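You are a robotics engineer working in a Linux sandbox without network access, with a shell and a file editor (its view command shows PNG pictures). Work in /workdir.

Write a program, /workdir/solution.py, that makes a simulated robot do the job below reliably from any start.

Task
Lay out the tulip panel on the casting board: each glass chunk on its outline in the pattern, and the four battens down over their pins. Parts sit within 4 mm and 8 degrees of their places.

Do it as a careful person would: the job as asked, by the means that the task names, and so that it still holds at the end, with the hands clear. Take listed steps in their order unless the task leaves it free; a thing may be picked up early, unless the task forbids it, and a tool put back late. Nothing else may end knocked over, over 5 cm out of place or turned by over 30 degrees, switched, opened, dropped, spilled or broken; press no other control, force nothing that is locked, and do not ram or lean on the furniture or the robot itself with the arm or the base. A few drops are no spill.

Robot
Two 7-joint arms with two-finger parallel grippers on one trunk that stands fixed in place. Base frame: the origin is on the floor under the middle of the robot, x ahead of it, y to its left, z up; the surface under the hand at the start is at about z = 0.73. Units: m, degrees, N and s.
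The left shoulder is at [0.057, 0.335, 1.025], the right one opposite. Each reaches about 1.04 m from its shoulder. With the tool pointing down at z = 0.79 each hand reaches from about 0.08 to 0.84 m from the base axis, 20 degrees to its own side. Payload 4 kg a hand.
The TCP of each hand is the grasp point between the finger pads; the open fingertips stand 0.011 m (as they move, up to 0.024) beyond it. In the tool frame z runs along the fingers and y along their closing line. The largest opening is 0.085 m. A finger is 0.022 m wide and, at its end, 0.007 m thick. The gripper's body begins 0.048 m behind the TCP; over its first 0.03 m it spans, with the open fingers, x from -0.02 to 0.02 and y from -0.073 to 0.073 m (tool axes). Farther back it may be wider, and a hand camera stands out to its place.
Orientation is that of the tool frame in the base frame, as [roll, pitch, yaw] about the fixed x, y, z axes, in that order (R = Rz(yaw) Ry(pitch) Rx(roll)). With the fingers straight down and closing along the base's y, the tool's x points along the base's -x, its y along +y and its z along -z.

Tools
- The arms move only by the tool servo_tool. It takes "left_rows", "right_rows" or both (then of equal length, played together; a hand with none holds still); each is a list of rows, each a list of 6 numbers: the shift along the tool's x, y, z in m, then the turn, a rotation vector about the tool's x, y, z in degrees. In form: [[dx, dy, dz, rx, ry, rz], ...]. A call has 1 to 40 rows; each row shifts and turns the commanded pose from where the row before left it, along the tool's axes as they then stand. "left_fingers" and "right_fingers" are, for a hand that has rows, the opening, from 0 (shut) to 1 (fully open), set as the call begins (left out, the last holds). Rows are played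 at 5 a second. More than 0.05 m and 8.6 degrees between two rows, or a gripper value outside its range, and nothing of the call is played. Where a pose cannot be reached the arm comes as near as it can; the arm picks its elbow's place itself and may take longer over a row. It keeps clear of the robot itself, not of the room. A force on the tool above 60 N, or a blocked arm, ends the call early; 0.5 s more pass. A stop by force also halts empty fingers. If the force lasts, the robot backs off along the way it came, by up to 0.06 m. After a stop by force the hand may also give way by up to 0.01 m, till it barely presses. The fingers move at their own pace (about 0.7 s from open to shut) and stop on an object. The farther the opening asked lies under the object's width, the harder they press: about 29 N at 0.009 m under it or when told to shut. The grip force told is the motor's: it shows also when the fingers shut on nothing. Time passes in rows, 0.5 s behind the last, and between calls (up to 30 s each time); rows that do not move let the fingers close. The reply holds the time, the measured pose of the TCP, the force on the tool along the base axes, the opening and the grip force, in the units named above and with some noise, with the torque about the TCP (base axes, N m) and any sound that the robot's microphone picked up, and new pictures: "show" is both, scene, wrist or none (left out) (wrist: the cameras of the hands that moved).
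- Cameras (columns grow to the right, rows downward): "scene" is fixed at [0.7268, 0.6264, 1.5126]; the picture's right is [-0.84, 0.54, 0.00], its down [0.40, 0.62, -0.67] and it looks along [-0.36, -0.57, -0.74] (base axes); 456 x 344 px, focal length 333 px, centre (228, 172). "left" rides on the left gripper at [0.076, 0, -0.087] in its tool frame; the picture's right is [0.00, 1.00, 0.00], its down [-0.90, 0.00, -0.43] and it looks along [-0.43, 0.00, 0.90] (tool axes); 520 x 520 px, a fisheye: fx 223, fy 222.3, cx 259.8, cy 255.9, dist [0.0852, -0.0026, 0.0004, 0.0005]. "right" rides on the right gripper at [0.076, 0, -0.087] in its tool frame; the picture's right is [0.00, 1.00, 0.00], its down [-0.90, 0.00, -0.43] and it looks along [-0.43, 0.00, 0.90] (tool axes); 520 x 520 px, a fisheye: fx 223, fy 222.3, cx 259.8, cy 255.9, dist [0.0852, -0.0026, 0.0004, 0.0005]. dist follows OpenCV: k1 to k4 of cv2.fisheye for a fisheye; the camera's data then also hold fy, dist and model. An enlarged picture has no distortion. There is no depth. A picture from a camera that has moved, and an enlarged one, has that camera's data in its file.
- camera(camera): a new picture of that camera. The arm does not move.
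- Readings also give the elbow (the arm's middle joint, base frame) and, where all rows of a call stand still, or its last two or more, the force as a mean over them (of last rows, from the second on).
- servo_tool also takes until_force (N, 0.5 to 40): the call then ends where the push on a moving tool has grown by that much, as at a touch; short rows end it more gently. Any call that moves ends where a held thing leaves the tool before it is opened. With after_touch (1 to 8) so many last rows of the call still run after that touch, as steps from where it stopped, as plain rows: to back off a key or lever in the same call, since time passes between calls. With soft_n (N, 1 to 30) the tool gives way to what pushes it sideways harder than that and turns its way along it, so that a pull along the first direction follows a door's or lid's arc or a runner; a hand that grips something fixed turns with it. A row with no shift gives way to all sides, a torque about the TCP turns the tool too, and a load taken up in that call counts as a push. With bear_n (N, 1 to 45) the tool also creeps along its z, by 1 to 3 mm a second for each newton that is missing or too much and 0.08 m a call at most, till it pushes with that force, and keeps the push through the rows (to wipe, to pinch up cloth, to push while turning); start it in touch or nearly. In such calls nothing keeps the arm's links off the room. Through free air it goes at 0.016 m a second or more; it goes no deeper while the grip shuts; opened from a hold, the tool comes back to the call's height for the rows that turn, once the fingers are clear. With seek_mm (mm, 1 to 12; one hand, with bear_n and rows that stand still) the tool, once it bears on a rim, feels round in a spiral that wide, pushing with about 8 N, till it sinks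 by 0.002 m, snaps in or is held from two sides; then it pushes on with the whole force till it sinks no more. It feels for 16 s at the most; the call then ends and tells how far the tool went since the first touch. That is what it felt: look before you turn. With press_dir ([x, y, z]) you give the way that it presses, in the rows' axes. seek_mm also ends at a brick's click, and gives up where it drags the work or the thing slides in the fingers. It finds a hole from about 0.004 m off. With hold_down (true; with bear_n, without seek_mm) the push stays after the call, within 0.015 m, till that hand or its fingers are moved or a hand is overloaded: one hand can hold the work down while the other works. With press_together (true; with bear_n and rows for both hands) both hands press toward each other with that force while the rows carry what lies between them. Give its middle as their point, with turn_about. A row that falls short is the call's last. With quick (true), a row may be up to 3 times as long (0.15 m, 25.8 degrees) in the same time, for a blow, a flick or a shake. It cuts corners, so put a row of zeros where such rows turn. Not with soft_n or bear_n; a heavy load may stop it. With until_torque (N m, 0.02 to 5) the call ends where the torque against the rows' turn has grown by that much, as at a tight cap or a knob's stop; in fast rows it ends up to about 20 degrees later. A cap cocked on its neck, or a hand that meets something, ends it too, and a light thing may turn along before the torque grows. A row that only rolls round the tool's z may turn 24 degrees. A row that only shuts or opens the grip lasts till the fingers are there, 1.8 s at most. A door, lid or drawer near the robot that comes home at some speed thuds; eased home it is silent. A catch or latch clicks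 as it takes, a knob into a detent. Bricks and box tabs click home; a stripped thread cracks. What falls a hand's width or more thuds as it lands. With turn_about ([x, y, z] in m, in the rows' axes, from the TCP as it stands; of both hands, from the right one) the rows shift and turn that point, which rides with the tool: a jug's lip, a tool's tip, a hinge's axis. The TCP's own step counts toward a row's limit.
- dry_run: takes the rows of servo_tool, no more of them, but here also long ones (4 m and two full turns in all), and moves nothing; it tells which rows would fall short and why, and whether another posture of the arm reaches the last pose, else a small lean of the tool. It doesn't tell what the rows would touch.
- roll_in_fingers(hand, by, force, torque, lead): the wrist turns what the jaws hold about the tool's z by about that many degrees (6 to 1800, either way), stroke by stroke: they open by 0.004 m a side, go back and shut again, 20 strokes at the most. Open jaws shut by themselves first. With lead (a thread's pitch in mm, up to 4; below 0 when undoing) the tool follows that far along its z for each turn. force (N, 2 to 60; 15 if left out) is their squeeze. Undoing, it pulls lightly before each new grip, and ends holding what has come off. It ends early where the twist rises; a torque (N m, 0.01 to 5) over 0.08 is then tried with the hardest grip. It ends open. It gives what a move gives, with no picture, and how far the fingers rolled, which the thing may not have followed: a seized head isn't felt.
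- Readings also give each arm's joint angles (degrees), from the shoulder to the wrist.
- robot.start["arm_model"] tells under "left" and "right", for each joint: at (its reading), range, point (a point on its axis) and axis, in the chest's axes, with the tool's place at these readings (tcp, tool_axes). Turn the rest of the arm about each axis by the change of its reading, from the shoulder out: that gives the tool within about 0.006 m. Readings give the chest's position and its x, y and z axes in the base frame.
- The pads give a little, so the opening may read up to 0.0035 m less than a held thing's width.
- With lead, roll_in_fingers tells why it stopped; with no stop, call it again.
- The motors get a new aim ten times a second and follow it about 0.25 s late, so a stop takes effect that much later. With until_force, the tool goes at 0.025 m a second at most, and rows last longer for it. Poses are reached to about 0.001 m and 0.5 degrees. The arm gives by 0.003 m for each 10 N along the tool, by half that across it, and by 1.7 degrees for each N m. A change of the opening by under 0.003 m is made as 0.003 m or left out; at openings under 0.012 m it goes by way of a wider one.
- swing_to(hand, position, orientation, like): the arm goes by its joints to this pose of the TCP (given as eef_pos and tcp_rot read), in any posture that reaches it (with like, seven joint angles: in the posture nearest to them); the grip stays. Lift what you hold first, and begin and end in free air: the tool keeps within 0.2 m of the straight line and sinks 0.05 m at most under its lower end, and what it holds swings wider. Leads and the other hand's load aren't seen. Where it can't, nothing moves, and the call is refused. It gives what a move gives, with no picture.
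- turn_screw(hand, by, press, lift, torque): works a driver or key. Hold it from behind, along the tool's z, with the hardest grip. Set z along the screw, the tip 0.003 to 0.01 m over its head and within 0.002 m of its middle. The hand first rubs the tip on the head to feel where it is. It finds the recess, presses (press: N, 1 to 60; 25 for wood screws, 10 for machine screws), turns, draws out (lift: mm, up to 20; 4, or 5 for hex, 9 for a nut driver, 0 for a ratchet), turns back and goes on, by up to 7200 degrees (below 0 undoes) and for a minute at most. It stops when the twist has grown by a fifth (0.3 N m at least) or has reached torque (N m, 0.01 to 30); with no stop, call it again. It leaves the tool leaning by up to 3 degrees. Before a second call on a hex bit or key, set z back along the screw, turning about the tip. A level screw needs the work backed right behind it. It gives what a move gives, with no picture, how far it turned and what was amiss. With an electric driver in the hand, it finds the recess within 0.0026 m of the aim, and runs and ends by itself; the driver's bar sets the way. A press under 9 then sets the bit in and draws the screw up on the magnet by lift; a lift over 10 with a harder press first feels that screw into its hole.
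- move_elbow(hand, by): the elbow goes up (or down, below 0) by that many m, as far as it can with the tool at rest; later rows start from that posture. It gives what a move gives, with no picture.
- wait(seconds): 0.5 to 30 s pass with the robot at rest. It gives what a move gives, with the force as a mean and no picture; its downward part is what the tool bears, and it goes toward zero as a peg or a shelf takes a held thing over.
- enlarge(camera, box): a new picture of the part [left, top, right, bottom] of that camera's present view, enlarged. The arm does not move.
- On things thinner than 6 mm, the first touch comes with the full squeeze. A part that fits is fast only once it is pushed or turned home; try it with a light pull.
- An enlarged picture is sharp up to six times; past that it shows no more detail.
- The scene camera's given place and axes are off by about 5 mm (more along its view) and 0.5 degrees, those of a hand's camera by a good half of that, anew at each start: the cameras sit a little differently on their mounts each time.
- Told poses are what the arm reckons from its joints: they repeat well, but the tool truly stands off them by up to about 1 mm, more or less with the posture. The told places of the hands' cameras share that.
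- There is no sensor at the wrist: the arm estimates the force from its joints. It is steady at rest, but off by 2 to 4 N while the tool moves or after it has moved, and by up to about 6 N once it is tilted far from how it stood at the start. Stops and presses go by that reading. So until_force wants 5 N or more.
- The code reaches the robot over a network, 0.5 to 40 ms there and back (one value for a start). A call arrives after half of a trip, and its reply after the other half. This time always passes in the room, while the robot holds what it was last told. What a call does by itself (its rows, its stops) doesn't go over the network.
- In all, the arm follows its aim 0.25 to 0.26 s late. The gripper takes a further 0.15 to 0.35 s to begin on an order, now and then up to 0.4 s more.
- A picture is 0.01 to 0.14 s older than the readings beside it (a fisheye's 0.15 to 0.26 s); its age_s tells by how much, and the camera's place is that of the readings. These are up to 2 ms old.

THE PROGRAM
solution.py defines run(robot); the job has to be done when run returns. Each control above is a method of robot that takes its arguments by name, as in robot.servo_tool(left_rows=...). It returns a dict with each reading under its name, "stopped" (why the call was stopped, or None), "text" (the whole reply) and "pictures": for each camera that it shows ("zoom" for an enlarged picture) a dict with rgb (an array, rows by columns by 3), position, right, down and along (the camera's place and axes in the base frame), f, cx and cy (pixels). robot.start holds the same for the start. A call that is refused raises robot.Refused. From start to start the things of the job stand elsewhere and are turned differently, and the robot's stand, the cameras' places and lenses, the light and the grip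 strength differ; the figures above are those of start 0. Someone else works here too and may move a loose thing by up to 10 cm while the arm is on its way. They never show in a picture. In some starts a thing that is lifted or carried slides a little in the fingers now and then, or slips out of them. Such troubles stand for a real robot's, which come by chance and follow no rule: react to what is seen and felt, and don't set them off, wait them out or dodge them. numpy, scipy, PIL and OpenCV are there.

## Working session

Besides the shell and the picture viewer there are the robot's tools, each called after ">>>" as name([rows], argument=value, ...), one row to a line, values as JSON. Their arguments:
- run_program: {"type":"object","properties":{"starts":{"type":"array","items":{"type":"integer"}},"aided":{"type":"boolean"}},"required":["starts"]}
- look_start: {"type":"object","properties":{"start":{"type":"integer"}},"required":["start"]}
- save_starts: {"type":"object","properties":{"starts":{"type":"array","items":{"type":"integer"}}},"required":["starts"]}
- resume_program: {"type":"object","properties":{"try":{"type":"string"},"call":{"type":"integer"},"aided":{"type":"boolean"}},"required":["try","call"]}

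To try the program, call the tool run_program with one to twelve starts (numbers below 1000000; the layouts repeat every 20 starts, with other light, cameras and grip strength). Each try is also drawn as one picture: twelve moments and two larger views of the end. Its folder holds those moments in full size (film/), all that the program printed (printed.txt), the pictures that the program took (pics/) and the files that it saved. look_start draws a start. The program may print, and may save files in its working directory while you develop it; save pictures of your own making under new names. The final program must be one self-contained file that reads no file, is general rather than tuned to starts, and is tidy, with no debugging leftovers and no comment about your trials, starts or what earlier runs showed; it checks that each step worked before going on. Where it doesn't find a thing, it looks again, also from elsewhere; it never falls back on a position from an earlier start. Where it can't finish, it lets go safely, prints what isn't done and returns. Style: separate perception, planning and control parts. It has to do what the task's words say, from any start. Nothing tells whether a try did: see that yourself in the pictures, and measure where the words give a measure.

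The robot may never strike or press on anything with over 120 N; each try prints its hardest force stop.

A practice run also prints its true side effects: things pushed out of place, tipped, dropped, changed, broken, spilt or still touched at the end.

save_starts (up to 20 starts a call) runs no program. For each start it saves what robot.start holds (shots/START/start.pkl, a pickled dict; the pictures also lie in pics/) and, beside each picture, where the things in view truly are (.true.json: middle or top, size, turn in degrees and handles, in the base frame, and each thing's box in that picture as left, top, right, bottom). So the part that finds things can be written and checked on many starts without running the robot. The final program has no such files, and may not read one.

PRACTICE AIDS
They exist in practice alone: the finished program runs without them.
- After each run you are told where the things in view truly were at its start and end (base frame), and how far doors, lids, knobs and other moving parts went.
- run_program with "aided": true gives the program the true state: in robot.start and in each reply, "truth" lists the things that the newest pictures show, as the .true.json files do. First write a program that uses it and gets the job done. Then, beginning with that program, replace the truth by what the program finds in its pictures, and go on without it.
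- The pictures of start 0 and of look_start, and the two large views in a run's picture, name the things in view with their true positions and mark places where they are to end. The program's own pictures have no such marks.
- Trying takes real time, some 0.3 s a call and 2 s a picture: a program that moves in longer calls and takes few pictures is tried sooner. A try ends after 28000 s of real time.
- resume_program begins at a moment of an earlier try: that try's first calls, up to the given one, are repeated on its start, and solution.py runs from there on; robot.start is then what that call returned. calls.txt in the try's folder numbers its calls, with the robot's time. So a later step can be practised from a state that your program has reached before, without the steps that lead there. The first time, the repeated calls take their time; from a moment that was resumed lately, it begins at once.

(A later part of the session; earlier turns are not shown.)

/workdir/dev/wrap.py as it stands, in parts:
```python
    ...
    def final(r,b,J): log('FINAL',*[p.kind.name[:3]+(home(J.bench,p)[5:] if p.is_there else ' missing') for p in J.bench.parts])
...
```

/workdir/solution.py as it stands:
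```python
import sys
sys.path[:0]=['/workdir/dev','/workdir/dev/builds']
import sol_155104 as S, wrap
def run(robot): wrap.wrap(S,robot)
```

```bash
cd /workdir; cat src/d_motion.py src/e_plan.py
```

```text
# ======================================================================================
# Planning
# ======================================================================================

# ---- Ways for the arms ----------------------------------------------------------------

POINTING_DOWN = pose(rotvec=(0, np.pi, 0))
EASY_POSTURE = np.array([0, 25, 0, 90, 0, 65, 0]) * DEG
JOINT_MARGINS = np.array([5, 5, 5, 5, 5, 5, 6]) * DEG
LEAST_ELBOW_BEND, MOST_ELBOW_SWING = 22 * DEG, 85 * DEG


def heading_of(tools):
    """How far the tools are turned about the vertical from pointing down, whatever their lean."""
    turn = tools @ POINTING_DOWN.T
    return np.arctan2(turn[..., 1, 0] - turn[..., 0, 1], turn[..., 0, 0] + turn[..., 1, 1])


def heading_and_lean(tool):
    """Split a tool's orientation into a turn about the vertical and a lean that turns with it."""
    heading = heading_of(tool)
    return heading, rotvec_of(pose(rotvec=-UP * heading) @ tool @ POINTING_DOWN.T)


def route(start, goal, step=35 * MM, long_way=False):
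    """The tool's poses, row by row, on a straight way. A load level at both ends stays so."""
    (heading, lean), (goal_heading, goal_lean) = heading_and_lean(start), heading_and_lean(goal)
    twist = wrapped(goal_heading - heading)
    if long_way:
        twist -= np.copysign(2 * np.pi, twist)
    shift = goal[:3, 3] - start[:3, 3]
    turn = abs(twist) + np.linalg.norm(goal_lean - lean)
    count = int(max(np.linalg.norm(shift) / step, turn / (8 * DEG))) + 1
    share = np.arange(1, count + 1)[:, None] / count
    return (pose(start[:3, 3] + share * shift, UP * (heading + share * twist))
            @ pose(rotvec=lean + share * (goal_lean - lean)) @ POINTING_DOWN)


def route_by(start, *legs):
    """The tool's poses along straight legs, each given as (goal, length of a row)."""
    starts = [start, *(goal for goal, _ in legs)]
    return np.concatenate([route(begin, *leg) for begin, leg in zip(starts, legs)])


def viewpoint(chain, target, heading, distance):
    """A tool pose in the arm's reach from which its camera looks straight at the target; or None.

    The tool is upright and has the given heading, as nearly as the arm allows.
    """
    sideways = unit(np.cross(UP, target - chain.shoulder))
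    for lean, twist in product((0, 14, -14, 28, -28), (0, 25, -25)):
        tool = pose(rotvec=sideways * lean * DEG) @ pose(rotvec=UP * (heading + twist * DEG))
        tool = tool @ POINTING_DOWN
        tool = shifted(tool, target - carry(tool @ CAMERA_ON_TOOL, UP[None] * distance)[0])
        if chain.posture_for(tool) is not None:
            return tool
    return None


class Chain:
    """An arm's joints, for foreseeing what the robot's controller will do with them."""

    def __init__(self, model, chest):
        self.modelled_at = np.radians(model["at"])
        self.points = carry(chest, np.array(model["point"]))
        self.axes = unit(np.array(model["axis"])) @ chest[:3, :3].T
        self.tool = chest @ frame(model["tcp"], *model["tool_axes"][:2])
        self.least, self.most = np.radians(model["range"]).T + [JOINT_MARGINS, -JOINT_MARGINS]
        self.least[3] = LEAST_ELBOW_BEND
        self.shoulder, elbow, wrist = self.points[1:6:2]
        self.hand_length = np.linalg.norm(self.tool[:3, 3] - wrist)
        self.arm_length = np.linalg.norm(elbow - self.shoulder) + np.linalg.norm(wrist - elbow)
        self.easy_tool = self.forward(EASY_POSTURE)[0]

    def forward(self, joints):
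        """The tool's pose and its Jacobian."""
        turns = pose(rotvec=self.axes * (joints - self.modelled_at)[:, None])
        turns[:, :3, 3] = self.points - np.einsum("nij,nj->ni", turns[:, :3, :3], self.points)
        links = np.array(list(accumulate(turns, np.matmul)))
        tool = links[-1] @ self.tool
        axes = np.einsum("nij,nj->ni", links[:, :3, :3], self.axes)
        points = np.einsum("nij,nj->ni", links[:, :3, :3], self.points) + links[:, :3, 3]
        return tool, np.hstack([np.cross(axes, tool[:3, 3] - points), axes]).T

    def follow(self, joints, path):
        """The posture after the path, by least joint motion; None where a joint would run out."""
        least, most = np.minimum(self.least, joints - DEG), np.maximum(self.most, joints + DEG)
        for goal in [*path, path[-1], path[-1]]:
            tool, jacobian = self.forward(joints)
            error = np.r_[goal[:3, 3] - tool[:3, 3], rotvec_of(goal @ inverse(tool))]
            joints = joints + np.linalg.pinv(jacobian) @ error
            if (joints < least).any() or (joints > most).any():
                return None
        return joints if np.linalg.norm(error) < 2 * MM else None

    def way_to(self, joints, start, goal):
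        """The path of least strain, turning either way round, and the posture after it."""
        best = (np.inf, None, None)
        for long_way in (False, True):
            path = route(start, goal, long_way=long_way)
            ends = self.follow(joints, path) if len(path) * 2 * DEG < best[0] else None
            if ends is not None and abs(ends[2]) < MOST_ELBOW_SWING:
                strain = len(path) * 2 * DEG + abs(ends[2]) + 0.2 * abs(ends[6])
                best = min(best, (strain, path, ends), key=lambda way: way[0])
        return best[1:]

    def is_detour(self, joints, start, goal):
        """Whether the way is longer from this posture than from an easy one."""
        easy = self.posture_for(start)
        best = None if easy is None else self.way_to(easy, start, goal)[0]
        path, _ = self.way_to(joints, start, goal)
        return best is not None and (path is None or len(path) > len(best))

    def twist_and_roll(self, tools):
        """The tools' headings, counted on from the easy one, and about how far the wrist rolls."""
        outward = tools[..., :3, 3] - self.shoulder
        bearing = np.arctan2(outward[..., 1], outward[..., 0])
        roll = wrapped(heading_of(tools) - heading_of(self.easy_tool) - bearing)
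        return bearing + roll, roll

    def may_reach(self, tools):
        """A quick test of the wrist's distance alone."""
        wrists = tools[..., :3, 3] - self.hand_length * tools[..., :3, 2]
        distance = np.linalg.norm(wrists - self.shoulder, axis=-1)
        return (distance > 0.3 * self.arm_length) & (distance < 0.98 * self.arm_length)

    def posture_for(self, *goals):
        """An easy posture at the last of the tool poses, by way of the others; or None."""
        joints = EASY_POSTURE if self.may_reach(np.array(goals)).all() else None
        for start, goal in zip([self.easy_tool, *goals], goals):
            if joints is not None:
                joints = self.way_to(joints, start, goal)[1]
        return joints


# ---- Ways to hold a part --------------------------------------------------------------

WIDEST_HOLD = 50 * MM
GRIP_DEPTHS, FULL_DEPTH = np.array([6, 8, 10, 13, 16, 20]) * MM, 13 * MM
GRIP_OFFSETS = np.r_[-84:-40:13, -36:37:4, 45:90:13] * MM
LEAST_PATCH, FULL_PATCH = 80 * MM ** 2, 280 * MM ** 2


def facing_cells(solid, faces, tool):
    """Where two faces lie opposite each other: square millimetres of the tool's middle plane."""
    cells = level_grid((-139.5 * MM,) * 2, (0.14, 0.14), MM, 0).reshape(-1, 3)[:, [0, 2, 1]]
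    for normal, offset in zip(solid.normals[faces], solid.offsets[faces]):
        points = carry(tool, cells)
        on_face = points + np.outer(offset - points @ normal, normal)
        cells = cells[solid.distance(on_face[:, None]) < 1e-6]
    return cells


def holds_from(kind, faces, square):
    """Holds on two opposite faces, with the tool pitched from `square`: (pose, width, cost)s."""
    width, across = kind.solid.offsets[faces] @ [(1, 0.5), (1, -0.5)]
    cells = facing_cells(kind.solid, faces, square)
    for pitch in pose(rotvec=np.arange(0, 360, 15)[:, None] * (0, DEG, 0)):
        x, _, z = carry(inverse(pitch), cells).T
        for along, depth in product(GRIP_OFFSETS, GRIP_DEPTHS):
            in_line = np.abs(x - along) < PAD_WIDTH / 2
            tip = z[in_line].min(initial=1) - MM / 2 + depth
            patch = cells[in_line & (z < tip)]
            area = len(patch) * MM ** 2
            if area > LEAST_PATCH:
                lever = np.linalg.norm(patch.mean(0)) / min(0.5 * kind.radius, 22 * MM)
                cost = (lever ** 2 + 3 * max(0, 1 - area / FULL_PATCH) ** 2
                        + 7 * max(0, 1 - depth / FULL_DEPTH) ** 2)
                yield square @ pitch @ pose((along, across, tip - tip_reach(width))), width, cost


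@cache
def holds_of(kind):
    """All sound holds on a part: the tool's poses in its frame, the widths and the costs."""
    normals, found = kind.solid.normals, []
    pairs = [list(faces) for faces in permutations(range(len(normals)), 2)
             if normals[faces[0]] @ normals[faces[1]] < -0.999
             and kind.solid.offsets[list(faces)].sum() < WIDEST_HOLD]
    for faces in pairs:
        closing = normals[faces[0]] - normals[faces[1]]
        square_on = kind.lengthwise if 0 in faces else UP
        found += holds_from(kind, faces, frame((0, 0, 0), np.cross(closing, square_on), closing))
    holds, widths, costs = map(np.array, zip(*found))
    roomy = gap([(PALM, holds)], [(kind.solid, pose())]) > 5 * MM
    return holds[roomy], widths[roomy], costs[roomy]


# ---- Moves ----------------------------------------------------------------------------

LEAST_SPARE, MOST_SPARE = 1.25 * MM, 7 * MM
OVERLAP = 2 * MM  # By as much as this, parts that only touch may seem to overlap.
MOST_LEAN = 52 * DEG
HOVER = 72 * MM
STAND_OFF = 140 * MM
LONGEST_DRAG = (30 * MM, 30 * DEG)
CLEARING_DRAGS = np.array([15, 30, 60, 100]) * MM
MEETING_PLACE = np.array([0.45, 0, TABLE_Z + 0.11])


@dataclass
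class Grip:
    """A hand's hold on a part, and how far its fingers open round it."""
    hand: str
    hold: np.ndarray
    width: float
    opening: float


@dataclass
class Move:
    """How a part is taken and put down; `meeting` is its pose if it changes hands on the way."""
    take: Grip
    put: Grip
    goal: np.ndarray
    meeting: np.ndarray = None


def backed(tools, distance):
    return tools @ pose((0, 0, -distance))


def strain(chain, tools):
    """What it costs an arm to lean, to stretch and to roll its wrist to these tool poses."""
    lean = np.arccos(np.clip(-tools[..., 2, 2], -1, 1))
    far = np.linalg.norm(tools[..., :2, 3] - chain.shoulder[:2], axis=-1)
    cost = (lean / (25 * DEG)) ** 2 + far + 0.5 * (chain.twist_and_roll(tools)[1] / np.pi) ** 6
    return np.where((lean < MOST_LEAN) & chain.may_reach(tools), cost, np.inf)


def crowding(room, least, ample):
    return np.where(room > least, np.maximum(0, 1 - room / ample) ** 2, np.inf)


def ranked(costs, most):
    """The indices of the least of the finite costs, the least first."""
    order = np.argsort(costs, axis=None)[:min(np.isfinite(costs).sum(), most)]
    return np.array(np.unravel_index(order, costs.shape))


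def cheapest(costs, surcharge, build, batch_size=250, most=4000):
    """What `build` makes of the cheapest option that it accepts; None if it accepts none.

    Options are indices into `costs`. The `surcharge` is dear to work out, so it is asked for in
    batches and only as long as an option may still win.
    """
    options = ranked(costs, most)
    least, best = np.inf, None
    for first in range(0, options.shape[1], batch_size):
        batch = tuple(options[:, first:first + batch_size])
        if costs[batch][0] >= least:
            break
        totals = costs[batch] + surcharge(*batch)
        for i in np.argsort(totals):
            built = build(*(index[i] for index in batch)) if totals[i] < least else None
            if built is not None:
                least, best = totals[i], built
    return best


class Planner:
    """Plans the moves of one part among the other parts, which are (solid, pose) pairs."""

    def __init__(self, kind, parts, board, chains):
        self.kind, self.board, self.chains = kind, board, chains
        self.parts, self.things = parts, parts + pins(board)
        self.holds, self.widths, self.costs = holds_of(kind)
        self.out_of_reach = set()

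    def free(self, goals, margin=-OVERLAP, things=()):
        """Those of the goals at which the part would be clear of the others and of these things."""
        room = gap([(self.kind.solid, goals)], [*self.parts, *things])
        return goals[np.broadcast_to(room > margin, len(goals))]

    def parking(self, spots, near, rests):
        """Free poses for the part, lying in one of these ways on the spots nearest to a point."""
        spots = sorted(spots, key=lambda spot: np.linalg.norm(spot[:3, 3] - near))
        turns = pose(rotvec=np.arange(0, 360, 30)[:, None] * DEG * UP)
        goals = [spot @ turn @ rest for spot, turn, rest in product(spots, turns, rests)]
        return self.free(np.reshape(goals, (-1, 4, 4)), 12 * MM, [(BOARD, self.board)])[:48]

    def floors(self, lies=None):
        """What may be under the fingers. A tilted part lies across an edge, which it bridges."""
        under = pose(UP * (TABLE_Z + TRAY_HEIGHT))
        if lies is not None:
            normals = self.kind.solid.normals @ lies[:3, :3].T
            face = normals[:, 2].argmin()
            if normals[face, 2] > -np.cos(4 * DEG):
                side = np.cross(normals[face], UP)
                under = frame(lies[:3, 3] + normals[face] * self.kind.solid.offsets[face],
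                              side, np.cross(side, normals[face]))
        return [(SLAB, pose(UP * TABLE_Z)), (SLAB, under), (BOARD, self.board)]

    def fit_in(self, tools, widths, floors, least):
        """What the lack of room round and under the hand costs, and the room round it."""
        spots = tools[..., :3, 3].reshape(-1, 3)
        near = [(solid, lies) for solid, lies in self.things
                if solid.distance(carry(inverse(lies), spots)) < 0.1]
        room = gap(gripper(tools, widths), near)
        spare = np.clip(room / 2, LEAST_SPARE, MOST_SPARE)
        above = gap(gripper(tools, widths) + gripper(tools, widths + 2 * spare, ()), floors)
        return (8 * crowding(room, least, 6 * MM) + 1.5 * crowding(above, 2 * MM, 5.5 * MM)), room

    def taking(self, lies, index):
        """The cost of taking the part by these holds, and how far the fingers open for that."""
        widths = self.widths[index]
        cost, room = self.fit_in(lies @ self.holds[index], widths, self.floors(lies), MM)
        return (cost + 3 * crowding(room, MM, 14 * MM),
                widths + 2 * np.clip(room / 2, LEAST_SPARE, MOST_SPARE))

    def putting(self, tools, widths):
        """The cost of letting the part go at these tool poses, and how far the fingers open."""
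        cost, room = self.fit_in(tools, widths, self.floors(), 0)
        return cost, widths + 2 * np.clip(room / 2 - 2 * MM, LEAST_SPARE, 4 * MM)

    def grip_to_take(self, hand, lies, index):
        return Grip(hand, self.holds[index], self.widths[index], float(self.taking(lies, index)[1]))

    def grip_to_put(self, hand, goal, index):
        hold, width = self.holds[index], self.widths[index]
        return Grip(hand, hold, width, float(self.putting(goal @ hold, width)[1]))

    def nearest_hands(self, lies):
        return sorted(HANDS, key=lambda h: np.linalg.norm(self.chains[h].shoulder - lies[:3, 3]))

    def reaches(self, hand, *stops):
        """Whether the arm gets to each of the (tool pose, distance) stops from that far back."""
        for tool, distance in stops:
            key = (hand, distance, *(tool[:3] * (10, 10, 10, 20)).round().ravel())
            way = backed(tool, distance), tool, shifted(tool, UP * HOVER)
            if key in self.out_of_reach or self.chains[hand].posture_for(*way) is None:
                self.out_of_reach.add(key)
                return False
        return True

    def move(self, lies, goals):
        """The best move of the part from where it lies to one of the goals; or None."""
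        move = self.one_handed(lies, goals)
        if move is None and self.kind.tilt(lies) > 30 * DEG:
            return self.two_handed(lies, goals)
        return move

    def has_room(self, lies):
        """Whether the part, with a hand round it, fits in at this pose."""
        return self.one_handed(lies, self.free(lies[None])) is not None

    def one_handed(self, lies, goals):
        """The best move that one hand can make alone; or None."""
        starts, ends = lies @ self.holds, goals[:, None] @ self.holds

        def carrying(chain):
            twist = chain.twist_and_roll(ends)[0] - chain.twist_and_roll(starts)[0]
            return strain(chain, starts) + strain(chain, ends) + 3 * self.kind.radius * abs(twist)

        def surcharge(_, goal, index):
            return (self.taking(lies, index)[0]
                    + self.putting(ends[goal, index], self.widths[index])[0])

        def build(side, goal, index):
            hand, goal, hold = HANDS[side], goals[goal], self.holds[index]
            if self.reaches(hand, (lies @ hold, HOVER), (goal @ hold, 0)):
                return Move(self.grip_to_take(hand, lies, index),
                            self.grip_to_put(hand, goal, index), goal)
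            return None

        costs = self.costs + [carrying(self.chains[hand]) for hand in HANDS]
        return cheapest(costs, surcharge, build)

    def putting_down(self, grip, goals):
        """The best move of a part that is already held to one of the goals; or None."""
        tools = goals @ grip.hold

        def surcharge(goal):
            return self.putting(tools[goal], np.full(len(goal), grip.width))[0]

        def build(goal):
            if self.reaches(grip.hand, (tools[goal], 0)):
                opening = float(self.putting(tools[goal], grip.width)[1])
                return Move(grip, replace(grip, opening=opening), goals[goal])
            return None

        return cheapest(strain(self.chains[grip.hand], tools), surcharge, build)

    def long_axis(self, lies):
        """The level direction in which the part, lying so, is longest."""
        return np.linalg.svd((self.kind.solid.corners @ lies[:3, :3].T) * (1, 1, 0))[2][0]

    def dragging(self, lies, goal):
        """A move in which the fingertips, set on top of the part, slide it to the goal; or None."""
        solid, opening = self.kind.solid, 0.6 * self.kind.radius
        for hand, closing in product(self.nearest_hands(lies), self.long_axis(lies) * [[1], [-1]]):
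            sinking = (pose(np.arange(140, 0, -1)[:, None] * UP * MM / 2)
                       @ frame(lies[:3, 3], np.cross(UP, closing), closing))
            touch = sinking[np.argmax(gap(gripper(sinking, opening), [(solid, lies)]) < 0)]
            hold = inverse(lies) @ touch
            tools = route(touch, goal @ hold, 2 * MM)
            pieces = [(solid, tools @ inverse(hold)), *gripper(tools, opening)]
            if (gap(pieces, [*self.things, (BOARD, self.board)]).min() > -OVERLAP
                    and self.reaches(hand, (touch, HOVER), (goal @ hold, 0))):
                return Move(*[Grip(hand, hold, opening, opening)] * 2, goal)
        return None

    def dragging_home(self, lies, homes):
        """A drag to a home, if the part lies flat close by it; or None."""
        for home in homes:
            shift, turn = (home - lies)[:3, 3], angle_between(lies, home)
            if (self.kind.tilt(lies) < DEG and abs(shift[2]) < MM
                    and np.less((np.linalg.norm(shift), turn), LONGEST_DRAG).all()):
                return self.dragging(lies, home)
        return None

    def drags_clear(self, lies):
        """The shortest drags along and across the part after which it can be held.

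        None of them leads towards the table's edge, which lies between the board and the robot.
        """
        along = self.long_axis(lies)
        ways = [np.cross(UP, along), np.cross(along, UP), along, -along]
        nearest, moves = min(lies[0, 3], self.board[0, 3]) - 10 * MM, {}
        for distance, (i, way) in product(CLEARING_DRAGS, enumerate(ways)):
            goal = shifted(lies, distance * way)
            move = i not in moves and goal[0, 3] > nearest and self.dragging(lies, goal)
            if move and self.has_room(goal):
                moves[i] = move
        return list(moves.values())

    def two_handed(self, lies, goals):
        """The best move in which the part is turned over by changing hands in the air; or None."""
        for giver, taker in permutations(self.nearest_hands(lies)):
            taking = self.costs + strain(self.chains[giver], lies @ self.holds)
            putting = self.costs + strain(self.chains[taker], goals[:, None] @ self.holds)
            (first,), (goal, second) = ranked(taking, 1500), ranked(putting, 1500)
            if len(first) and len(second):
                costs = np.add.outer(
                    taking[first] + self.taking(lies, first)[0], putting[goal, second]
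                    + self.putting(goals[goal] @ self.holds[second], self.widths[second])[0])
                move = self._hand_over(lies, (giver, first), (taker, second), goals[goal], costs)
                if move is not None:
                    return move
        return None

    def _hand_over(self, lies, giving, taking, goals, costs):
        """The cheapest pair of the two hands' holds in which they keep clear of each other."""
        (giver, first), (taker, second) = giving, taking
        a, b = self.holds[first, None], self.holds[None, second]
        lengthwise = np.cross(a[..., :3, 1], b[..., :3, 1])
        apart, wrists_apart = (((backed(a, back)[..., :3, 3] - backed(b, back)[..., :3, 3])
                                * lengthwise).sum(-1) for back in (0, 0.1))
        promising = (np.abs(apart) > PAD_WIDTH + 4 * MM) & (wrists_apart * np.sign(apart) > 40 * MM)

        def hand(index):
            return gripper(self.holds[index], self.widths[index] + 2 * MOST_SPARE)

        def surcharge(i, j):
            return 3 * crowding(gap(hand(first[i]), hand(second[j])), 3 * MM, 8 * MM)

        def build(i, j):
            take, put = self.holds[first[i]], self.holds[second[j]]
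            if (self.reaches(giver, (lies @ take, HOVER))
                    and self.reaches(taker, (goals[j] @ put, 0))):
                for meeting in meetings(lies, take, put, giver):
                    if (self.reaches(giver, (meeting @ take, STAND_OFF))
                            and self.reaches(taker, (meeting @ put, STAND_OFF))):
                        return Move(self.grip_to_take(giver, lies, first[i]),
                                    self.grip_to_put(taker, goals[j], second[j]), goals[j], meeting)
            return None

        return cheapest(np.where(promising, costs, np.inf), surcharge, build, most=20000)


def meetings(lies, take, put, giver):
    """Poses of a part in the air at which the two hands lean alike, each from its own side."""
    held = frame((0, 0, 0), take[:3, 2] - put[:3, 2], take[:3, 2] + put[:3, 2])
    inward = -1 if giver == "left" else 1
    for share, angle in product((0.4, 0.7, 1), np.array([0, 30, -30, 60, -60]) * DEG):
        place = MEETING_PLACE + (1 - share) * (lies[:3, 3] - MEETING_PLACE) * (1, 1, 0)
        yield frame(place, (np.sin(angle), inward * np.cos(angle), 0), -UP) @ inverse(held)
```

```bash
cd /workdir; cat src/f_control.py
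```

```text
# ======================================================================================
# Control
# ======================================================================================

SAFE_Z = TABLE_Z + 60 * MM
SWING_Z = TABLE_Z + 0.22
TOUCH_FORCE, SEATING_FORCE, DRAGGING_FORCE = 8, 14, 7


class Trouble(Exception):
    """A step did not go as planned. The job answers by looking again and planning anew."""


class Hand:
    """One arm with its gripper and its camera."""

    def __init__(self, robot, name):
        self.robot, self.name = robot, name
        start = robot.start
        chest = frame(start["chest position"], *start["chest axes"][:2])
        self.chain = Chain(start["arm_model"][name], chest)
        self.camera = Camera()
        self.side = 1 if name == "left" else -1
        self.part = self.grip = None  # What the hand holds, and how.
        self._read(start)

    def _read(self, reply):
        turn = Rotation.from_euler("xyz", reply[f"{self.name}_tcp_rot"], degrees=True)
        self.tool = pose(reply[f"{self.name}_eef_pos"], turn.as_rotvec())
        self.joints = np.radians(reply[f"{self.name}_joint angles"])
        self.width = reply[f"{self.name}_grip_width"]
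        if self.part is not None and self.width < self.grip.width - 5 * MM:
            part, self.part = self.part, None
            part.lies = laid_flat(part.kind, self.held_pose, LEVELS[1:2])
            raise Trouble(f"the {part.kind.name} slipped out of the fingers")

    @property
    def heading(self):
        return heading_of(self.tool)

    @property
    def held_pose(self):
        return self.tool @ inverse(self.grip.hold)

    def load(self, tools):
        """What the hand holds, as a list of (solid, pose), with the tool at these poses."""
        return [(self.part.kind.solid, tools @ inverse(self.grip.hold))] if self.part else []

    def lifted(self, tools):
        """The tool poses, raised till the hand and its load clear all that lies on the table.

        A long load is carried higher, since it may droop in the fingers.
        """
        droop = 0.25 * max(0, self.part.kind.radius - 50 * MM) if self.part else 0
        pieces = gripper(tools, self.width) + gripper(tools, 0.0, ()) + self.load(tools)
        return shifted(tools, np.maximum(0, SAFE_Z + droop - lowest(pieces))[..., None] * UP)

    def is_at(self, goal, within=3 * MM):
        return (np.linalg.norm(goal[:3, 3] - self.tool[:3, 3]) < within
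                and angle_between(goal, self.tool) < 2 * DEG)

    # ---- Through free air

    def play(self, path, opening=None, **options):
        """Send the tool along the poses; gives the reason if the robot stopped early."""
        steps = inverse(np.array([self.tool, *path[:-1]])) @ path
        rows = np.hstack([steps[:, :3, 3], rotvec_of(steps) / DEG]).round(6).tolist()
        if opening is not None:
            options[f"{self.name}_fingers"] = float(np.clip(opening / FULL_OPENING, 0, 1))
        for first in range(0, len(rows), 40):
            options[f"{self.name}_rows"] = rows[first:first + 40]
            try:
                reply = self.robot.servo_tool(**options)
            except self.robot.Refused as refusal:
                raise Trouble(f"a move of the {self.name} arm was refused: {refusal}") from None
            self._read(reply)
            if reply["stopped"]:
                return reply["stopped"]
        return None

    def open_to(self, opening):
        self.play([self.tool], opening)

    def rise(self):
        top = self.lifted(self.tool)
        if not self.is_at(top):
            self.play(route(self.tool, top, 15 * MM))

    def back_off(self, distance):
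        self.play(route(self.tool, backed(self.tool, distance), 15 * MM))

    def travel(self, goal, opening=None, onward=None):
        """Rise clear of the work and go to the goal, or to the lowest safe place above it.

        If a load is to be carried `onward`, the arm arrives in a posture that suits that way.
        """
        self.rise()
        goal = self.lifted(goal)
        for is_last_try in False, False, True:
            path, posture = self.chain.way_to(self.joints, self.tool, goal)
            if (path is None or is_last_try
                    or onward is not None and self.chain.is_detour(posture, goal, onward)):
                self._swing_towards(goal)
                path = route(self.tool, goal)
            stopped = self.play([*self.lifted(path), goal], opening)
            if self.is_at(goal):
                return
            if stopped and "force" in stopped:
                break
        raise Trouble(f"the {self.name} hand did not get there: {stopped}")

    def _swing_towards(self, goal):
        """Rise, and take an easy posture above the goal, or as near to that as there is one."""
        height = SWING_Z + (0 if self.part is None else self.part.kind.radius / 2)
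        start = shifted(self.tool, UP * max(0, height - self.tool[2, 3]))
        above = shifted(goal, UP * max(0, height - goal[2, 3]))
        for share in 0, 0.3, 0.6, 1:
            end = shifted(above, share * (self.chain.easy_tool - above)[:3, 3] * (1, 1, 0))
            posture = self.chain.posture_for(goal, end)
            if posture is not None:
                self.play(route(self.tool, start))
                turn = Rotation.from_matrix(end[:3, :3]).as_euler("xyz", degrees=True)
                with suppress(self.robot.Refused):
                    self._read(self.robot.swing_to(
                        hand=self.name, position=end[:3, 3].tolist(), orientation=turn.tolist(),
                        like=np.degrees(posture).tolist()))
                    return
        raise Trouble(f"the {self.name} hand can't get there")

    def rest(self):
        """Withdraw to the arm's own side, clear of the work and of the other arm."""
        place = np.array([0.38, 0.52 * self.side, TABLE_Z + 0.3])
        if np.linalg.norm(self.tool[:3, 3] - place) > 30 * MM:
            heading = self.heading if abs(self.heading) > 60 * DEG else np.pi
            self.travel(pose(place, UP * heading) @ POINTING_DOWN)

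    # ---- By feel

    def take(self, part, grip, lies):
        """From straight behind it, feel the way to the grip on the part, and shut the fingers."""
        tool = lies @ grip.hold
        distance = np.linalg.norm(tool[:3, 3] - self.tool[:3, 3])
        path = route_by(self.tool, (backed(tool, 0.7 * distance), 10 * MM),
                        (tool, 4 * MM), (tool, MM))
        self.play(path, until_force=TOUCH_FORCE)
        if self.is_at(tool, 2 * MM):
            self.open_to(0)
            if -4 * MM < self.width - grip.width < 2 * MM:
                missed = (inverse(tool) @ self.tool)[:3, 3] * (1, 0, 1)
                self.part, self.grip = part, replace(grip, hold=grip.hold @ pose(missed))
                part.is_there = False
                return
            self.open_to(grip.opening)
        self.back_off(distance)
        raise Trouble(f"the {self.name} hand did not get hold of the {part.kind.name}")

    def height_above(self, goal):
        return self.held_pose[2, 3] - goal[2, 3]

    def lower(self, goal, aside=np.zeros(3), force=TOUCH_FORCE):
        """Feel down till the load bears. Till just above the pins it keeps `aside` of its goal."""
        tool = goal @ self.grip.hold
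        above, below = (shifted(tool, UP * height) for height in (PIN_HEIGHT + 4 * MM, -4 * MM))
        path = route_by(self.tool, (self.lifted(shifted(tool, aside)), 10 * MM),
                        (shifted(above, aside), 5 * MM), (above, 2 * MM), (above, MM),
                        (below, 1.6 * MM))
        self.play(path, until_force=force)

    def seek(self):
        """Feel round, while bearing down, till the load sinks over its pins."""
        down = (-self.tool[2, :3]).tolist()
        self.play([self.tool], bear_n=SEATING_FORCE, seek_mm=5, press_dir=down)

    def let_go(self, opening):
        self.part = None
        self.open_to(opening)

    def drag(self, start, goal):
        """Feel down to the top of a part, and slide it along under the fingertips."""
        above, below = (shifted(start, UP * height) for height in (5 * MM, -6 * MM))
        self.play(route_by(self.tool, (above, 5 * MM), (below, MM)), until_force=TOUCH_FORCE)
        sunk = UP * (self.tool - start)[2, 3]
        if abs(sunk[2]) < 4.5 * MM:
            end = shifted(goal, sunk)
            self.play(route_by(self.tool, (end, MM), (end, MM)), bear_n=DRAGGING_FORCE)
        self.rise()

    # ---- The camera

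    def look(self, half_size=None):
        """A new picture: the middle of the camera's view enlarged, or all of it."""
        if half_size is None:
            picture = self.robot.camera(camera=self.name)["pictures"][self.name]
        else:
            part = [260 - half_size, 256 - half_size, 260 + half_size, 256 + half_size]
            picture = self.robot.enlarge(camera=self.name, box=part)["pictures"]["zoom"]
        # Moves go by the tool's told pose, so the camera's place is reckoned from that as well.
        picture = {**picture, "position": (self.tool @ CAMERA_ON_TOOL)[:3, 3]}
        hand = gripper(self.tool, self.width, [PALM])
        return View(picture, self.camera, hand, self.load(self.tool))
```

```bash
cd /workdir; cat src/g_job.py
```

```text
# ======================================================================================
# The job
# ======================================================================================

VERY_GOOD, GOOD, FAIR, ALLOWED = np.array([(1.9, 3.5), (2.5, 4.5), (3.1, 6), (4, 8)]) * (MM, DEG)
MOST_TRIES, MOST_DRAGS = 8, 4
SURVEY_REACH = 0.24
LONG_SIDES, ENDS = np.array([(90, -90), (0, 180)]) * DEG
TROUBLES = (Trouble, ValueError, cv2.error)  # A computation may fail on an odd picture, too.


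@contextmanager
def reported():
    """Tell of a trouble and carry on."""
    try:
        yield
    except TROUBLES as trouble:
        print(f"Trouble: {trouble}.")


class Job:
    """Lays out the panel: looks, plans one move, makes it, and checks it."""

    def __init__(self, robot):
        self.robot = robot
        self.hands = {name: Hand(robot, name) for name in HANDS}
        self.chains = {name: hand.chain for name, hand in self.hands.items()}
        self.bench = Bench()
        self.bearer = None  # The hand whose camera took the last bearing on the board.

    def use(self, name):
        """The named hand, with the other one out of its way."""
        for other in self.hands.values():
            if other.name != name:
                other.rest()
        return self.hands[name]

    def hand_for(self, point):
        """The hand on the point's side; near the middle, the one that is already at work there."""
        return self.use(min(self.hands.values(), key=lambda hand: (
            -hand.side * point[1] + 0.8 * min(np.linalg.norm(hand.tool[:3, 3] - point), 0.6))).name)

    # ---- Looking

    def look(self, hand, half_size=None):
        view = hand.look(half_size)
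        view.board = self.bench.board
        return view

    def look_at(self, hand, target, headings, distance, half_size):
        """Views of the target from those of the headings that the arm can take."""
        views, headings = [], list(headings)
        while headings:
            heading = min(headings, key=lambda h: abs(wrapped(h - hand.heading)))
            headings.remove(heading)
            tool = viewpoint(hand.chain, target, heading, distance)
            if tool is not None:
                with reported():
                    hand.travel(tool, FULL_OPENING if hand.part is None else None)
                    views.append(self.look(hand, half_size))
        return views

    def board_guesses(self, hand):
        """Where the board may be: where it was, then where its print is made out from high up."""
        yield self.bench.board
        for x, y, heading in (*self.bench.board[:2, 3], 180), (0.45, -0.1, 90), (0.45, 0.1, -90):
            for view in self.look_at(hand, np.array([x, y, TABLE_Z]), [heading * DEG], 0.34, 190):
                yield search_board(view)

    def calibrate(self, hand):
        """Learn how the hand's camera sits and what it takes for white, from views of the board."""
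        bench = self.bench
        for guess in self.board_guesses(hand):
            sightings = []
            for heading in np.array([45, 135, -135, -45]) * DEG * hand.side:
                aside = 40 * MM * np.array([np.cos(2 * heading + 1), np.sin(3 * heading), 0])
                for view in self.look_at(hand, guess[:3, 3] + aside, [heading], 0.24, 165):
                    board = bench.sight_board(guess, [view], WIDE_TRACK, FREE)
                    if board is None:
                        board = bench.sight_board(search_board(view), [view], WIDE_TRACK, FREE)
                    if board is not None:
                        sightings.append((view, board))
            if len(sightings) >= 3 and (fit := fit_mount(*zip(*sightings))):
                hand.camera.mount, bench.board = fit
                hand.camera.white = paper_white([view for view, _ in sightings], bench.board)
                return
        raise Trouble("the casting board was not found")

    def take_bearing(self, hand, views, guess=None, reaches=NEAR_TRACK, unsure=None):
        """Bring the board's pose up to date from these views; whether they showed it."""
        if len(views) < 2:
            return False
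        guess = self.bench.board if guess is None else guess
        board = self.bench.sight_board(guess, views, reaches, unsure=unsure)
        if board is not None:
            self.bench.move_board(board)
            self.bearer = hand
        for view in views:
            view.board = self.bench.board
        return board is not None

    def look_over_board(self, hand, sides=LONG_SIDES):
        """Views of the whole board from these sides, with a new bearing taken from them."""
        for guess in self.board_guesses(hand):
            views = self.look_at(hand, guess[:3, 3], yaw_of(guess) + sides, 0.26, 140)
            for reaches in NEAR_TRACK, WIDE_TRACK:
                if self.take_bearing(hand, views, guess, reaches):
                    return views
        raise Trouble("the casting board was not found")

    def inspect(self):
        """Measure the board anew, and all that lies on it."""
        hand = self.hand_for(self.bench.board[:3, 3])
        views = self.look_over_board(hand, np.r_[LONG_SIDES, ENDS])
        self.bench.revise(views, self.bench.board[:3, 3], 0.16)

    def survey(self, centre):
        """Look over a stretch of the table from three sides, also for the missing parts."""
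        centre = np.r_[centre[:2], LEVELS[1]]
        hand = self.hand_for(centre)
        views = self.look_at(hand, centre, np.array([60, 180, -60]) * DEG, 0.31, 140)
        if is_over(self.bench.board, centre) and not self.take_bearing(hand, views):
            self.inspect()
        if len(views) > 1:
            self.bench.revise(views, centre, 0.7 * SURVEY_REACH)
            for part in self.bench.parts:
                if not part.is_there:
                    self.bench.locate(part, views, centre, SURVEY_REACH, part.false_leads)

    def search(self, part):
        """Survey where the part was last seen, then farther and farther off, till it is found."""
        near = self.bench.board[:3, 3] if part.lies is None else part.centre
        spots = level_grid((0.32, -0.48), (0.7, 0.5), 0.24, LEVELS[1]).reshape(-1, 3)
        for centre in [near, *sorted(spots, key=lambda spot: np.linalg.norm(spot - near))]:
            self.survey(centre)
            if part.is_there:
                return
        if not part.false_leads:
            part.tries = MOST_TRIES
        part.false_leads.clear()
        raise Trouble(f"the {part.kind.name} was not found")

    def measure(self, part):
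        """Look closely at where the part should be, and at its neighbours; whether it is there.

        Views from both long sides do if it plainly lies flat; else its ends are viewed, too.
        """
        kind, centre = part.kind, part.centre
        is_on_board = is_over(self.bench.board, centre)
        lengthwise = part.lies[:3, :3] @ kind.lengthwise
        distance = (0.19 if is_on_board else 0.16) + 0.55 * kind.radius
        half_size = 140 if is_on_board or kind.is_batten else 115
        hand, views = self.hand_for(centre), []
        for sides in LONG_SIDES, ENDS:
            headings = np.arctan2(lengthwise[1], lengthwise[0]) + sides
            views += self.look_at(hand, centre, headings, distance, half_size)
            if len(views) > 1:
                if is_on_board and not self.take_bearing(hand, views, unsure=part):
                    self.look_over_board(hand)
                score = self.bench.locate(part, views, centre, 0.06 + kind.radius)
                if part.is_there and np.linalg.norm(part.centre - centre) > 30 * MM:
                    return False
                if score > PLAINLY_THERE and kind.tilt(part.lies) < DEG:
                    break
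        if len(views) > 1:
            self.bench.revise(views, centre, 0.09, but=part)
        return len(views) > 1 and part.is_there

    def study(self, part):
        """Measure the part closely, wherever it may have got to."""
        for _ in range(4):
            leads = [part.lies] if part.is_there else []
            if part.lies is not None and self.measure(part):
                return
            if not part.is_there:
                part.false_leads += leads
                self.search(part)
        raise Trouble(f"the {part.kind.name} could not be measured")

    # ---- Moving parts

    def planner(self, part, without=()):
        bench = self.bench
        return Planner(part.kind, bench.obstacles(part, *without), bench.board, self.chains)

    def pick(self, part, grip, bound_for):
        """Take the part. If a look from above or at the grip leaves a doubt, measure it again."""
        kind, lies = part.kind, part.lies
        hand, hover = self.use(grip.hand), backed(lies @ grip.hold, HOVER)
        onward = hand.lifted(bound_for @ grip.hold)
        hand.travel(hover, grip.opening, onward)
        if self.bench.shows_unmoved(part, self.look(hand, None if kind.is_batten else 130)):
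            hand.take(part, grip, lies)
            if is_held_as_meant(kind, self.look(hand)):
                return
            self.set_down(hand, grip.opening)
            hand.back_off(HOVER)
        self.study(part)
        if not kind.is_near(part.lies, lies, 2 * MM, 3 * DEG):
            raise Trouble(f"the {kind.name} is no longer where it was")
        self.use(grip.hand).travel(hover, grip.opening, onward)
        hand.take(part, grip, lies)

    def hand_over(self, move):
        """Pass the part from one hand to the other, which takes it by two other faces."""
        giver, taker = self.hands[move.take.hand], self.hands[move.put.hand]
        giver.travel(move.meeting @ giver.grip.hold)
        opening = move.put.width + 2 * MOST_SPARE
        taker.travel(backed(giver.held_pose @ move.put.hold, STAND_OFF), opening,
                     taker.lifted(move.goal @ move.put.hold))
        taker.take(giver.part, replace(move.put, opening=opening), giver.held_pose)
        giver.let_go(move.take.width + 2 * MOST_SPARE)
        giver.back_off(STAND_OFF)
        giver.rest()

    def fetch(self, part, move):
        """Get the part into the hand that is to put it down."""
        if move.meeting is None:
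            self.pick(part, move.take, move.goal)
        else:
            self.pick(part, move.take, move.meeting)
            self.hand_over(move)

    def set_down(self, hand, opening):
        """Let go; the part is then taken to lie where the hand had it."""
        hand.part.lies, hand.part.is_there = hand.held_pose, True
        hand.let_go(opening)

    def hover_over_board(self, hand, place):
        """Bring the load over a place on the board, and see that neither of them has shifted."""
        hand.travel(self.bench.board @ place @ hand.grip.hold)
        view, kind = self.look(hand), hand.part.kind
        if kind.is_batten:
            hand.grip = replace(hand.grip, hold=pose(-slide_in_hand(kind, view)) @ hand.grip.hold)
        if not self.bench.shows_board_unmoved(view):
            self.look_over_board(hand)
            if hand.part is None:
                raise Trouble(f"the {kind.name} was lost on the way")
            hand.travel(self.bench.board @ place @ hand.grip.hold)

    def put_home(self, hand, place, opening):
        """Lower the load onto its place on the board; a batten has to go down over its pins."""
        kind = hand.part.kind
        self.hover_over_board(hand, place)
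        goal = self.bench.board @ place
        if kind.is_batten:
            outward = unit((goal - self.bench.board)[:3, 3] * (1, 1, 0))
            hand.lower(goal, 2.5 * MM * outward, SEATING_FORCE)
            if hand.height_above(goal) > PIN_HEIGHT / 3:
                hand.seek()
        else:
            hand.lower(goal)
        if hand.height_above(goal) > PIN_HEIGHT / 2:
            raise Trouble(f"the {kind.name} would not go down in its place")
        self.set_down(hand, opening)

    def put_aside(self, hand, move):
        hand.travel(move.goal @ hand.grip.hold)
        hand.lower(move.goal)
        self.set_down(hand, move.put.opening)

    def empty_hands(self):
        """Put down whatever a hand still holds: at a free spot, or else where it came from."""
        for name, hand in self.hands.items():
            if hand.part is not None:
                self.use(name).rise()
                planner, upright = self.planner(hand.part), hand.part.kind.rests[:1]
                goals = planner.parking(self.bench.level_spots, hand.tool[:3, 3], upright)
                self.put_aside(hand, planner.putting_down(hand.grip, goals)
                               or Move(hand.grip, hand.grip, hand.part.lies))

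    def carry_home(self, part, move):
        place, hand = inverse(self.bench.board) @ move.goal, self.hands[move.put.hand]
        if part.kind.is_batten and self.bearer is not hand:
            self.look_over_board(self.use(hand.name))
        self.fetch(part, move)
        self.put_home(hand, place, move.put.opening)

    def drag(self, part, move):
        hand, hold = self.use(move.take.hand), move.take.hold
        part.drags += 1
        hand.travel(part.lies @ hold, move.take.opening)
        hand.drag(part.lies @ hold, move.goal @ hold)

    def park(self, part):
        """Move the part to a free spot, if there is a way: upright, or else onto a side."""
        self.study(part)
        planner, kind = self.planner(part), part.kind
        is_tipped = kind.tilt(part.lies) > 30 * DEG
        on_sides = [rest for rest in kind.rests if is_tipped and abs(rest[2, 2]) < 0.5]
        for rests in kind.rests[:1], on_sides:
            goals = planner.parking(self.bench.level_spots, MEETING_PLACE, rests)
            if move := planner.move(part.lies, goals):
                self.fetch(part, move)
                self.put_aside(self.hands[move.put.hand], move)
                return True
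        return False

    def in_the_way(self, part, lies):
        """The fewest neighbours without which there is room to hold the part at this pose."""
        near = self.bench.neighbours(part, lies)
        groups = (group for count in range(3) for group in combinations(near, count))
        return next((group for group in groups if self.planner(part, group).has_room(lies)), ())

    def drag_clear(self, part):
        """Slide the part to where it can be held, if there is a way: another way each time."""
        moves = self.planner(part).drags_clear(part.lies)
        if moves:
            self.drag(part, moves[part.drags % len(moves)])
        return bool(moves)

    def make_way(self, part):
        """Park what hinders the part, once that has had its own turn; or else shift the part."""
        hindrances = (self.in_the_way(part, part.lies)
                      + self.in_the_way(part, self.bench.homes(part)[0]))
        if hindrances and not part.passed_over or not (
                any(map(self.park, hindrances or [part])) or self.drag_clear(part)):
            part.passed_over += 1
            raise Trouble(f"no way was found to move the {part.kind.name}")

    def lay(self, part):
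        """Bring the part home, making way for it if need be, and look at the outcome."""
        self.study(part)
        for _ in range(3):
            if self.bench.is_home(part, *VERY_GOOD):
                return
            planner = self.planner(part)
            homes = planner.free(self.bench.homes(part))
            if part.drags < MOST_DRAGS and (move := planner.dragging_home(part.lies, homes)):
                self.drag(part, move)
            elif move := planner.move(part.lies, homes):
                self.carry_home(part, move)
            else:
                self.make_way(part)
            self.study(part)
            if move:
                return

    # ---- The whole

    def prepare(self):
        self.bench.board = search_board(View(self.robot.start["pictures"]["scene"], Camera()))
        for name in HANDS[::-1]:
            self.calibrate(self.use(name))
            self.survey(self.bench.board[:3, 3] + (0, 0.3 * self.hands[name].side, 0))

    def is_done(self, part):
        """Whether the part lies well enough. Less will do if it has proved hard to place."""
        return self.bench.is_home(part, *(GOOD if part.tries < 4 else FAIR))

    def next_part(self, kinds):
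        """First what is missing, then what lies astray on the board, then the kinds in order."""
        def rank(part):
            if not part.is_there:
                return (0,)
            if is_over(self.bench.board, part.centre):
                return 1, part.passed_over, -part.centre[2]
            return 2, part.kind.is_batten, part.passed_over, kinds.index(part.kind)

        due = [part for part in self.bench.parts if part.tries < MOST_TRIES
               and (not part.is_there or part.kind in kinds and not self.is_done(part))]
        return min(due, default=None, key=rank)

    def attend_to(self, part):
        """Lay the part, or find it if it is missing. After a trouble, look round that spot."""
        part.tries += 1
        try:
            self.empty_hands()
            (self.lay if part.is_there else self.study)(part)
        except TROUBLES as trouble:
            print(f"Trouble: {trouble}.")
            spot = min((hand.tool[:3, 3] for hand in self.hands.values()), key=lambda at: at[2])
            with reported():
                self.empty_hands()
                self.survey(spot)

    def lay_all(self, kinds):
        """Work till an inspection of the board finds nothing more to do."""
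        while self.next_part(kinds) is not None:
            while (part := self.next_part(kinds)) is not None:
                self.attend_to(part)
            with reported():
                self.empty_hands()
                self.inspect()

    def withdraw(self):
        with reported():
            self.empty_hands()
        for hand in self.hands.values():
            with reported():
                hand.rest()


def run(robot):
    job = Job(robot)
    with reported():
        job.prepare()
        job.lay_all(CHUNKS)
        job.lay_all(CHUNKS + BATTENS)
    job.withdraw()
    left = [part.kind.name for part in job.bench.parts if not job.bench.is_home(part, *ALLOWED)]
    print(f"Not done: {', '.join(left)}." if left else "The panel is laid out.")
```

```bash
cd /workdir; cat src/*.py > /tmp/final.py; awk 'length>100{print FILENAME": "FNR": "length}' /tmp/final.py; python -m pyflakes /tmp/final.py 2>&1 | head; python -m pycodestyle --max-line-length=100 /tmp/final.py 2>&1 | head; python - <<'E'
import ast,re,collections
src=open('/tmp/final.py').read(); t=ast.parse(src)
names=collections.Counter(re.findall(r'[A-Za-z_]\w*',src))
defs=set()
for n in ast.walk(t):
    if isinstance(n,(ast.FunctionDef,ast.ClassDef)): defs.add(n.name)
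    elif isinstance(n,ast.Name) and isinstance(n.ctx,ast.Store): defs.add(n.id)
    elif isinstance(n,ast.Attribute) and isinstance(n.ctx,ast.Store): defs.add(n.attr)
    elif isinstance(n,ast.arg): defs.add(n.arg)
    elif isinstance(n,ast.alias): defs.add(n.asname or n.name.split('.')[0])
print('once only:',[d for d in defs if names[d]<2])
# unused locals / args
for f in ast.walk(t):
    if isinstance(f,ast.FunctionDef):
        st={n.id for n in ast.walk(f) if isinstance(n,ast.Name) and isinstance(n.ctx,ast.Store)}|{a.arg for a in f.args.args}
        ld={n.id for n in ast.walk(f) if isinstance(n,ast.Name) and isinstance(n.ctx,ast.Load)}
        u=st-ld-{'_','self'}
        if u: print(f.name,u)
print(len(src.split('\n')), 'lines')
print([w for w in ('open(','truth','pickle','sleep','start 0','trial') if w in src])
E
python --version
```

```text
python3.13: No module named pyflakes
python3.13: No module named pycodestyle
once only: []
2087 lines
[]
Python 3.13.15
```

```bash
cd /workdir; cp -r src dev/src_v4; cat src/*.py > solution.py; md5sum solution.py; python -c "import solution"; rm -rf __pycache__; cat dev/ev.py
```

```text
68edb225aa7cf8ade70df7a3098afe7e  solution.py
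"""true offsets from home, from the text that run_program printed (stdin) or the last truth of an aided run"""
from lib import *
import re
def report(T):
    B=true_board(T); out=[]
    for t in T:
        if t['name'] in KIND:
            k=KIND[t['name']]; P=true_pose(t); d,a=min(k.apart(P,B@p) for p in k.places)
            out.append((d*1000,np.degrees(a),t['name'].split()[0],t['centre'][2]))
    bad=[o for o in out if o[0]>2.2 or o[1]>3.5 or not .7585<o[3]<.7605]
    return f'{len(out)} parts, worst {max(o[0] for o in out):.1f} mm {max(o[1] for o in out):.0f} deg '+' '.join(f'{n}:{d:.1f}/{a:.0f}/z{z}' for d,a,n,z in bad)
if __name__=='__main__':
    for r in sys.argv[1:]:
      for run in sorted(glob.glob('/workdir/runs/'+r+'*')):
        N=len(glob.glob(run+'/views/*')); T={}
        for n in (N-1,N):
            for t in rec(run,n).d['truth']: T[t['name'],tuple(t['centre'])]=t
        print(run[14:],report(list(T.values())))
```

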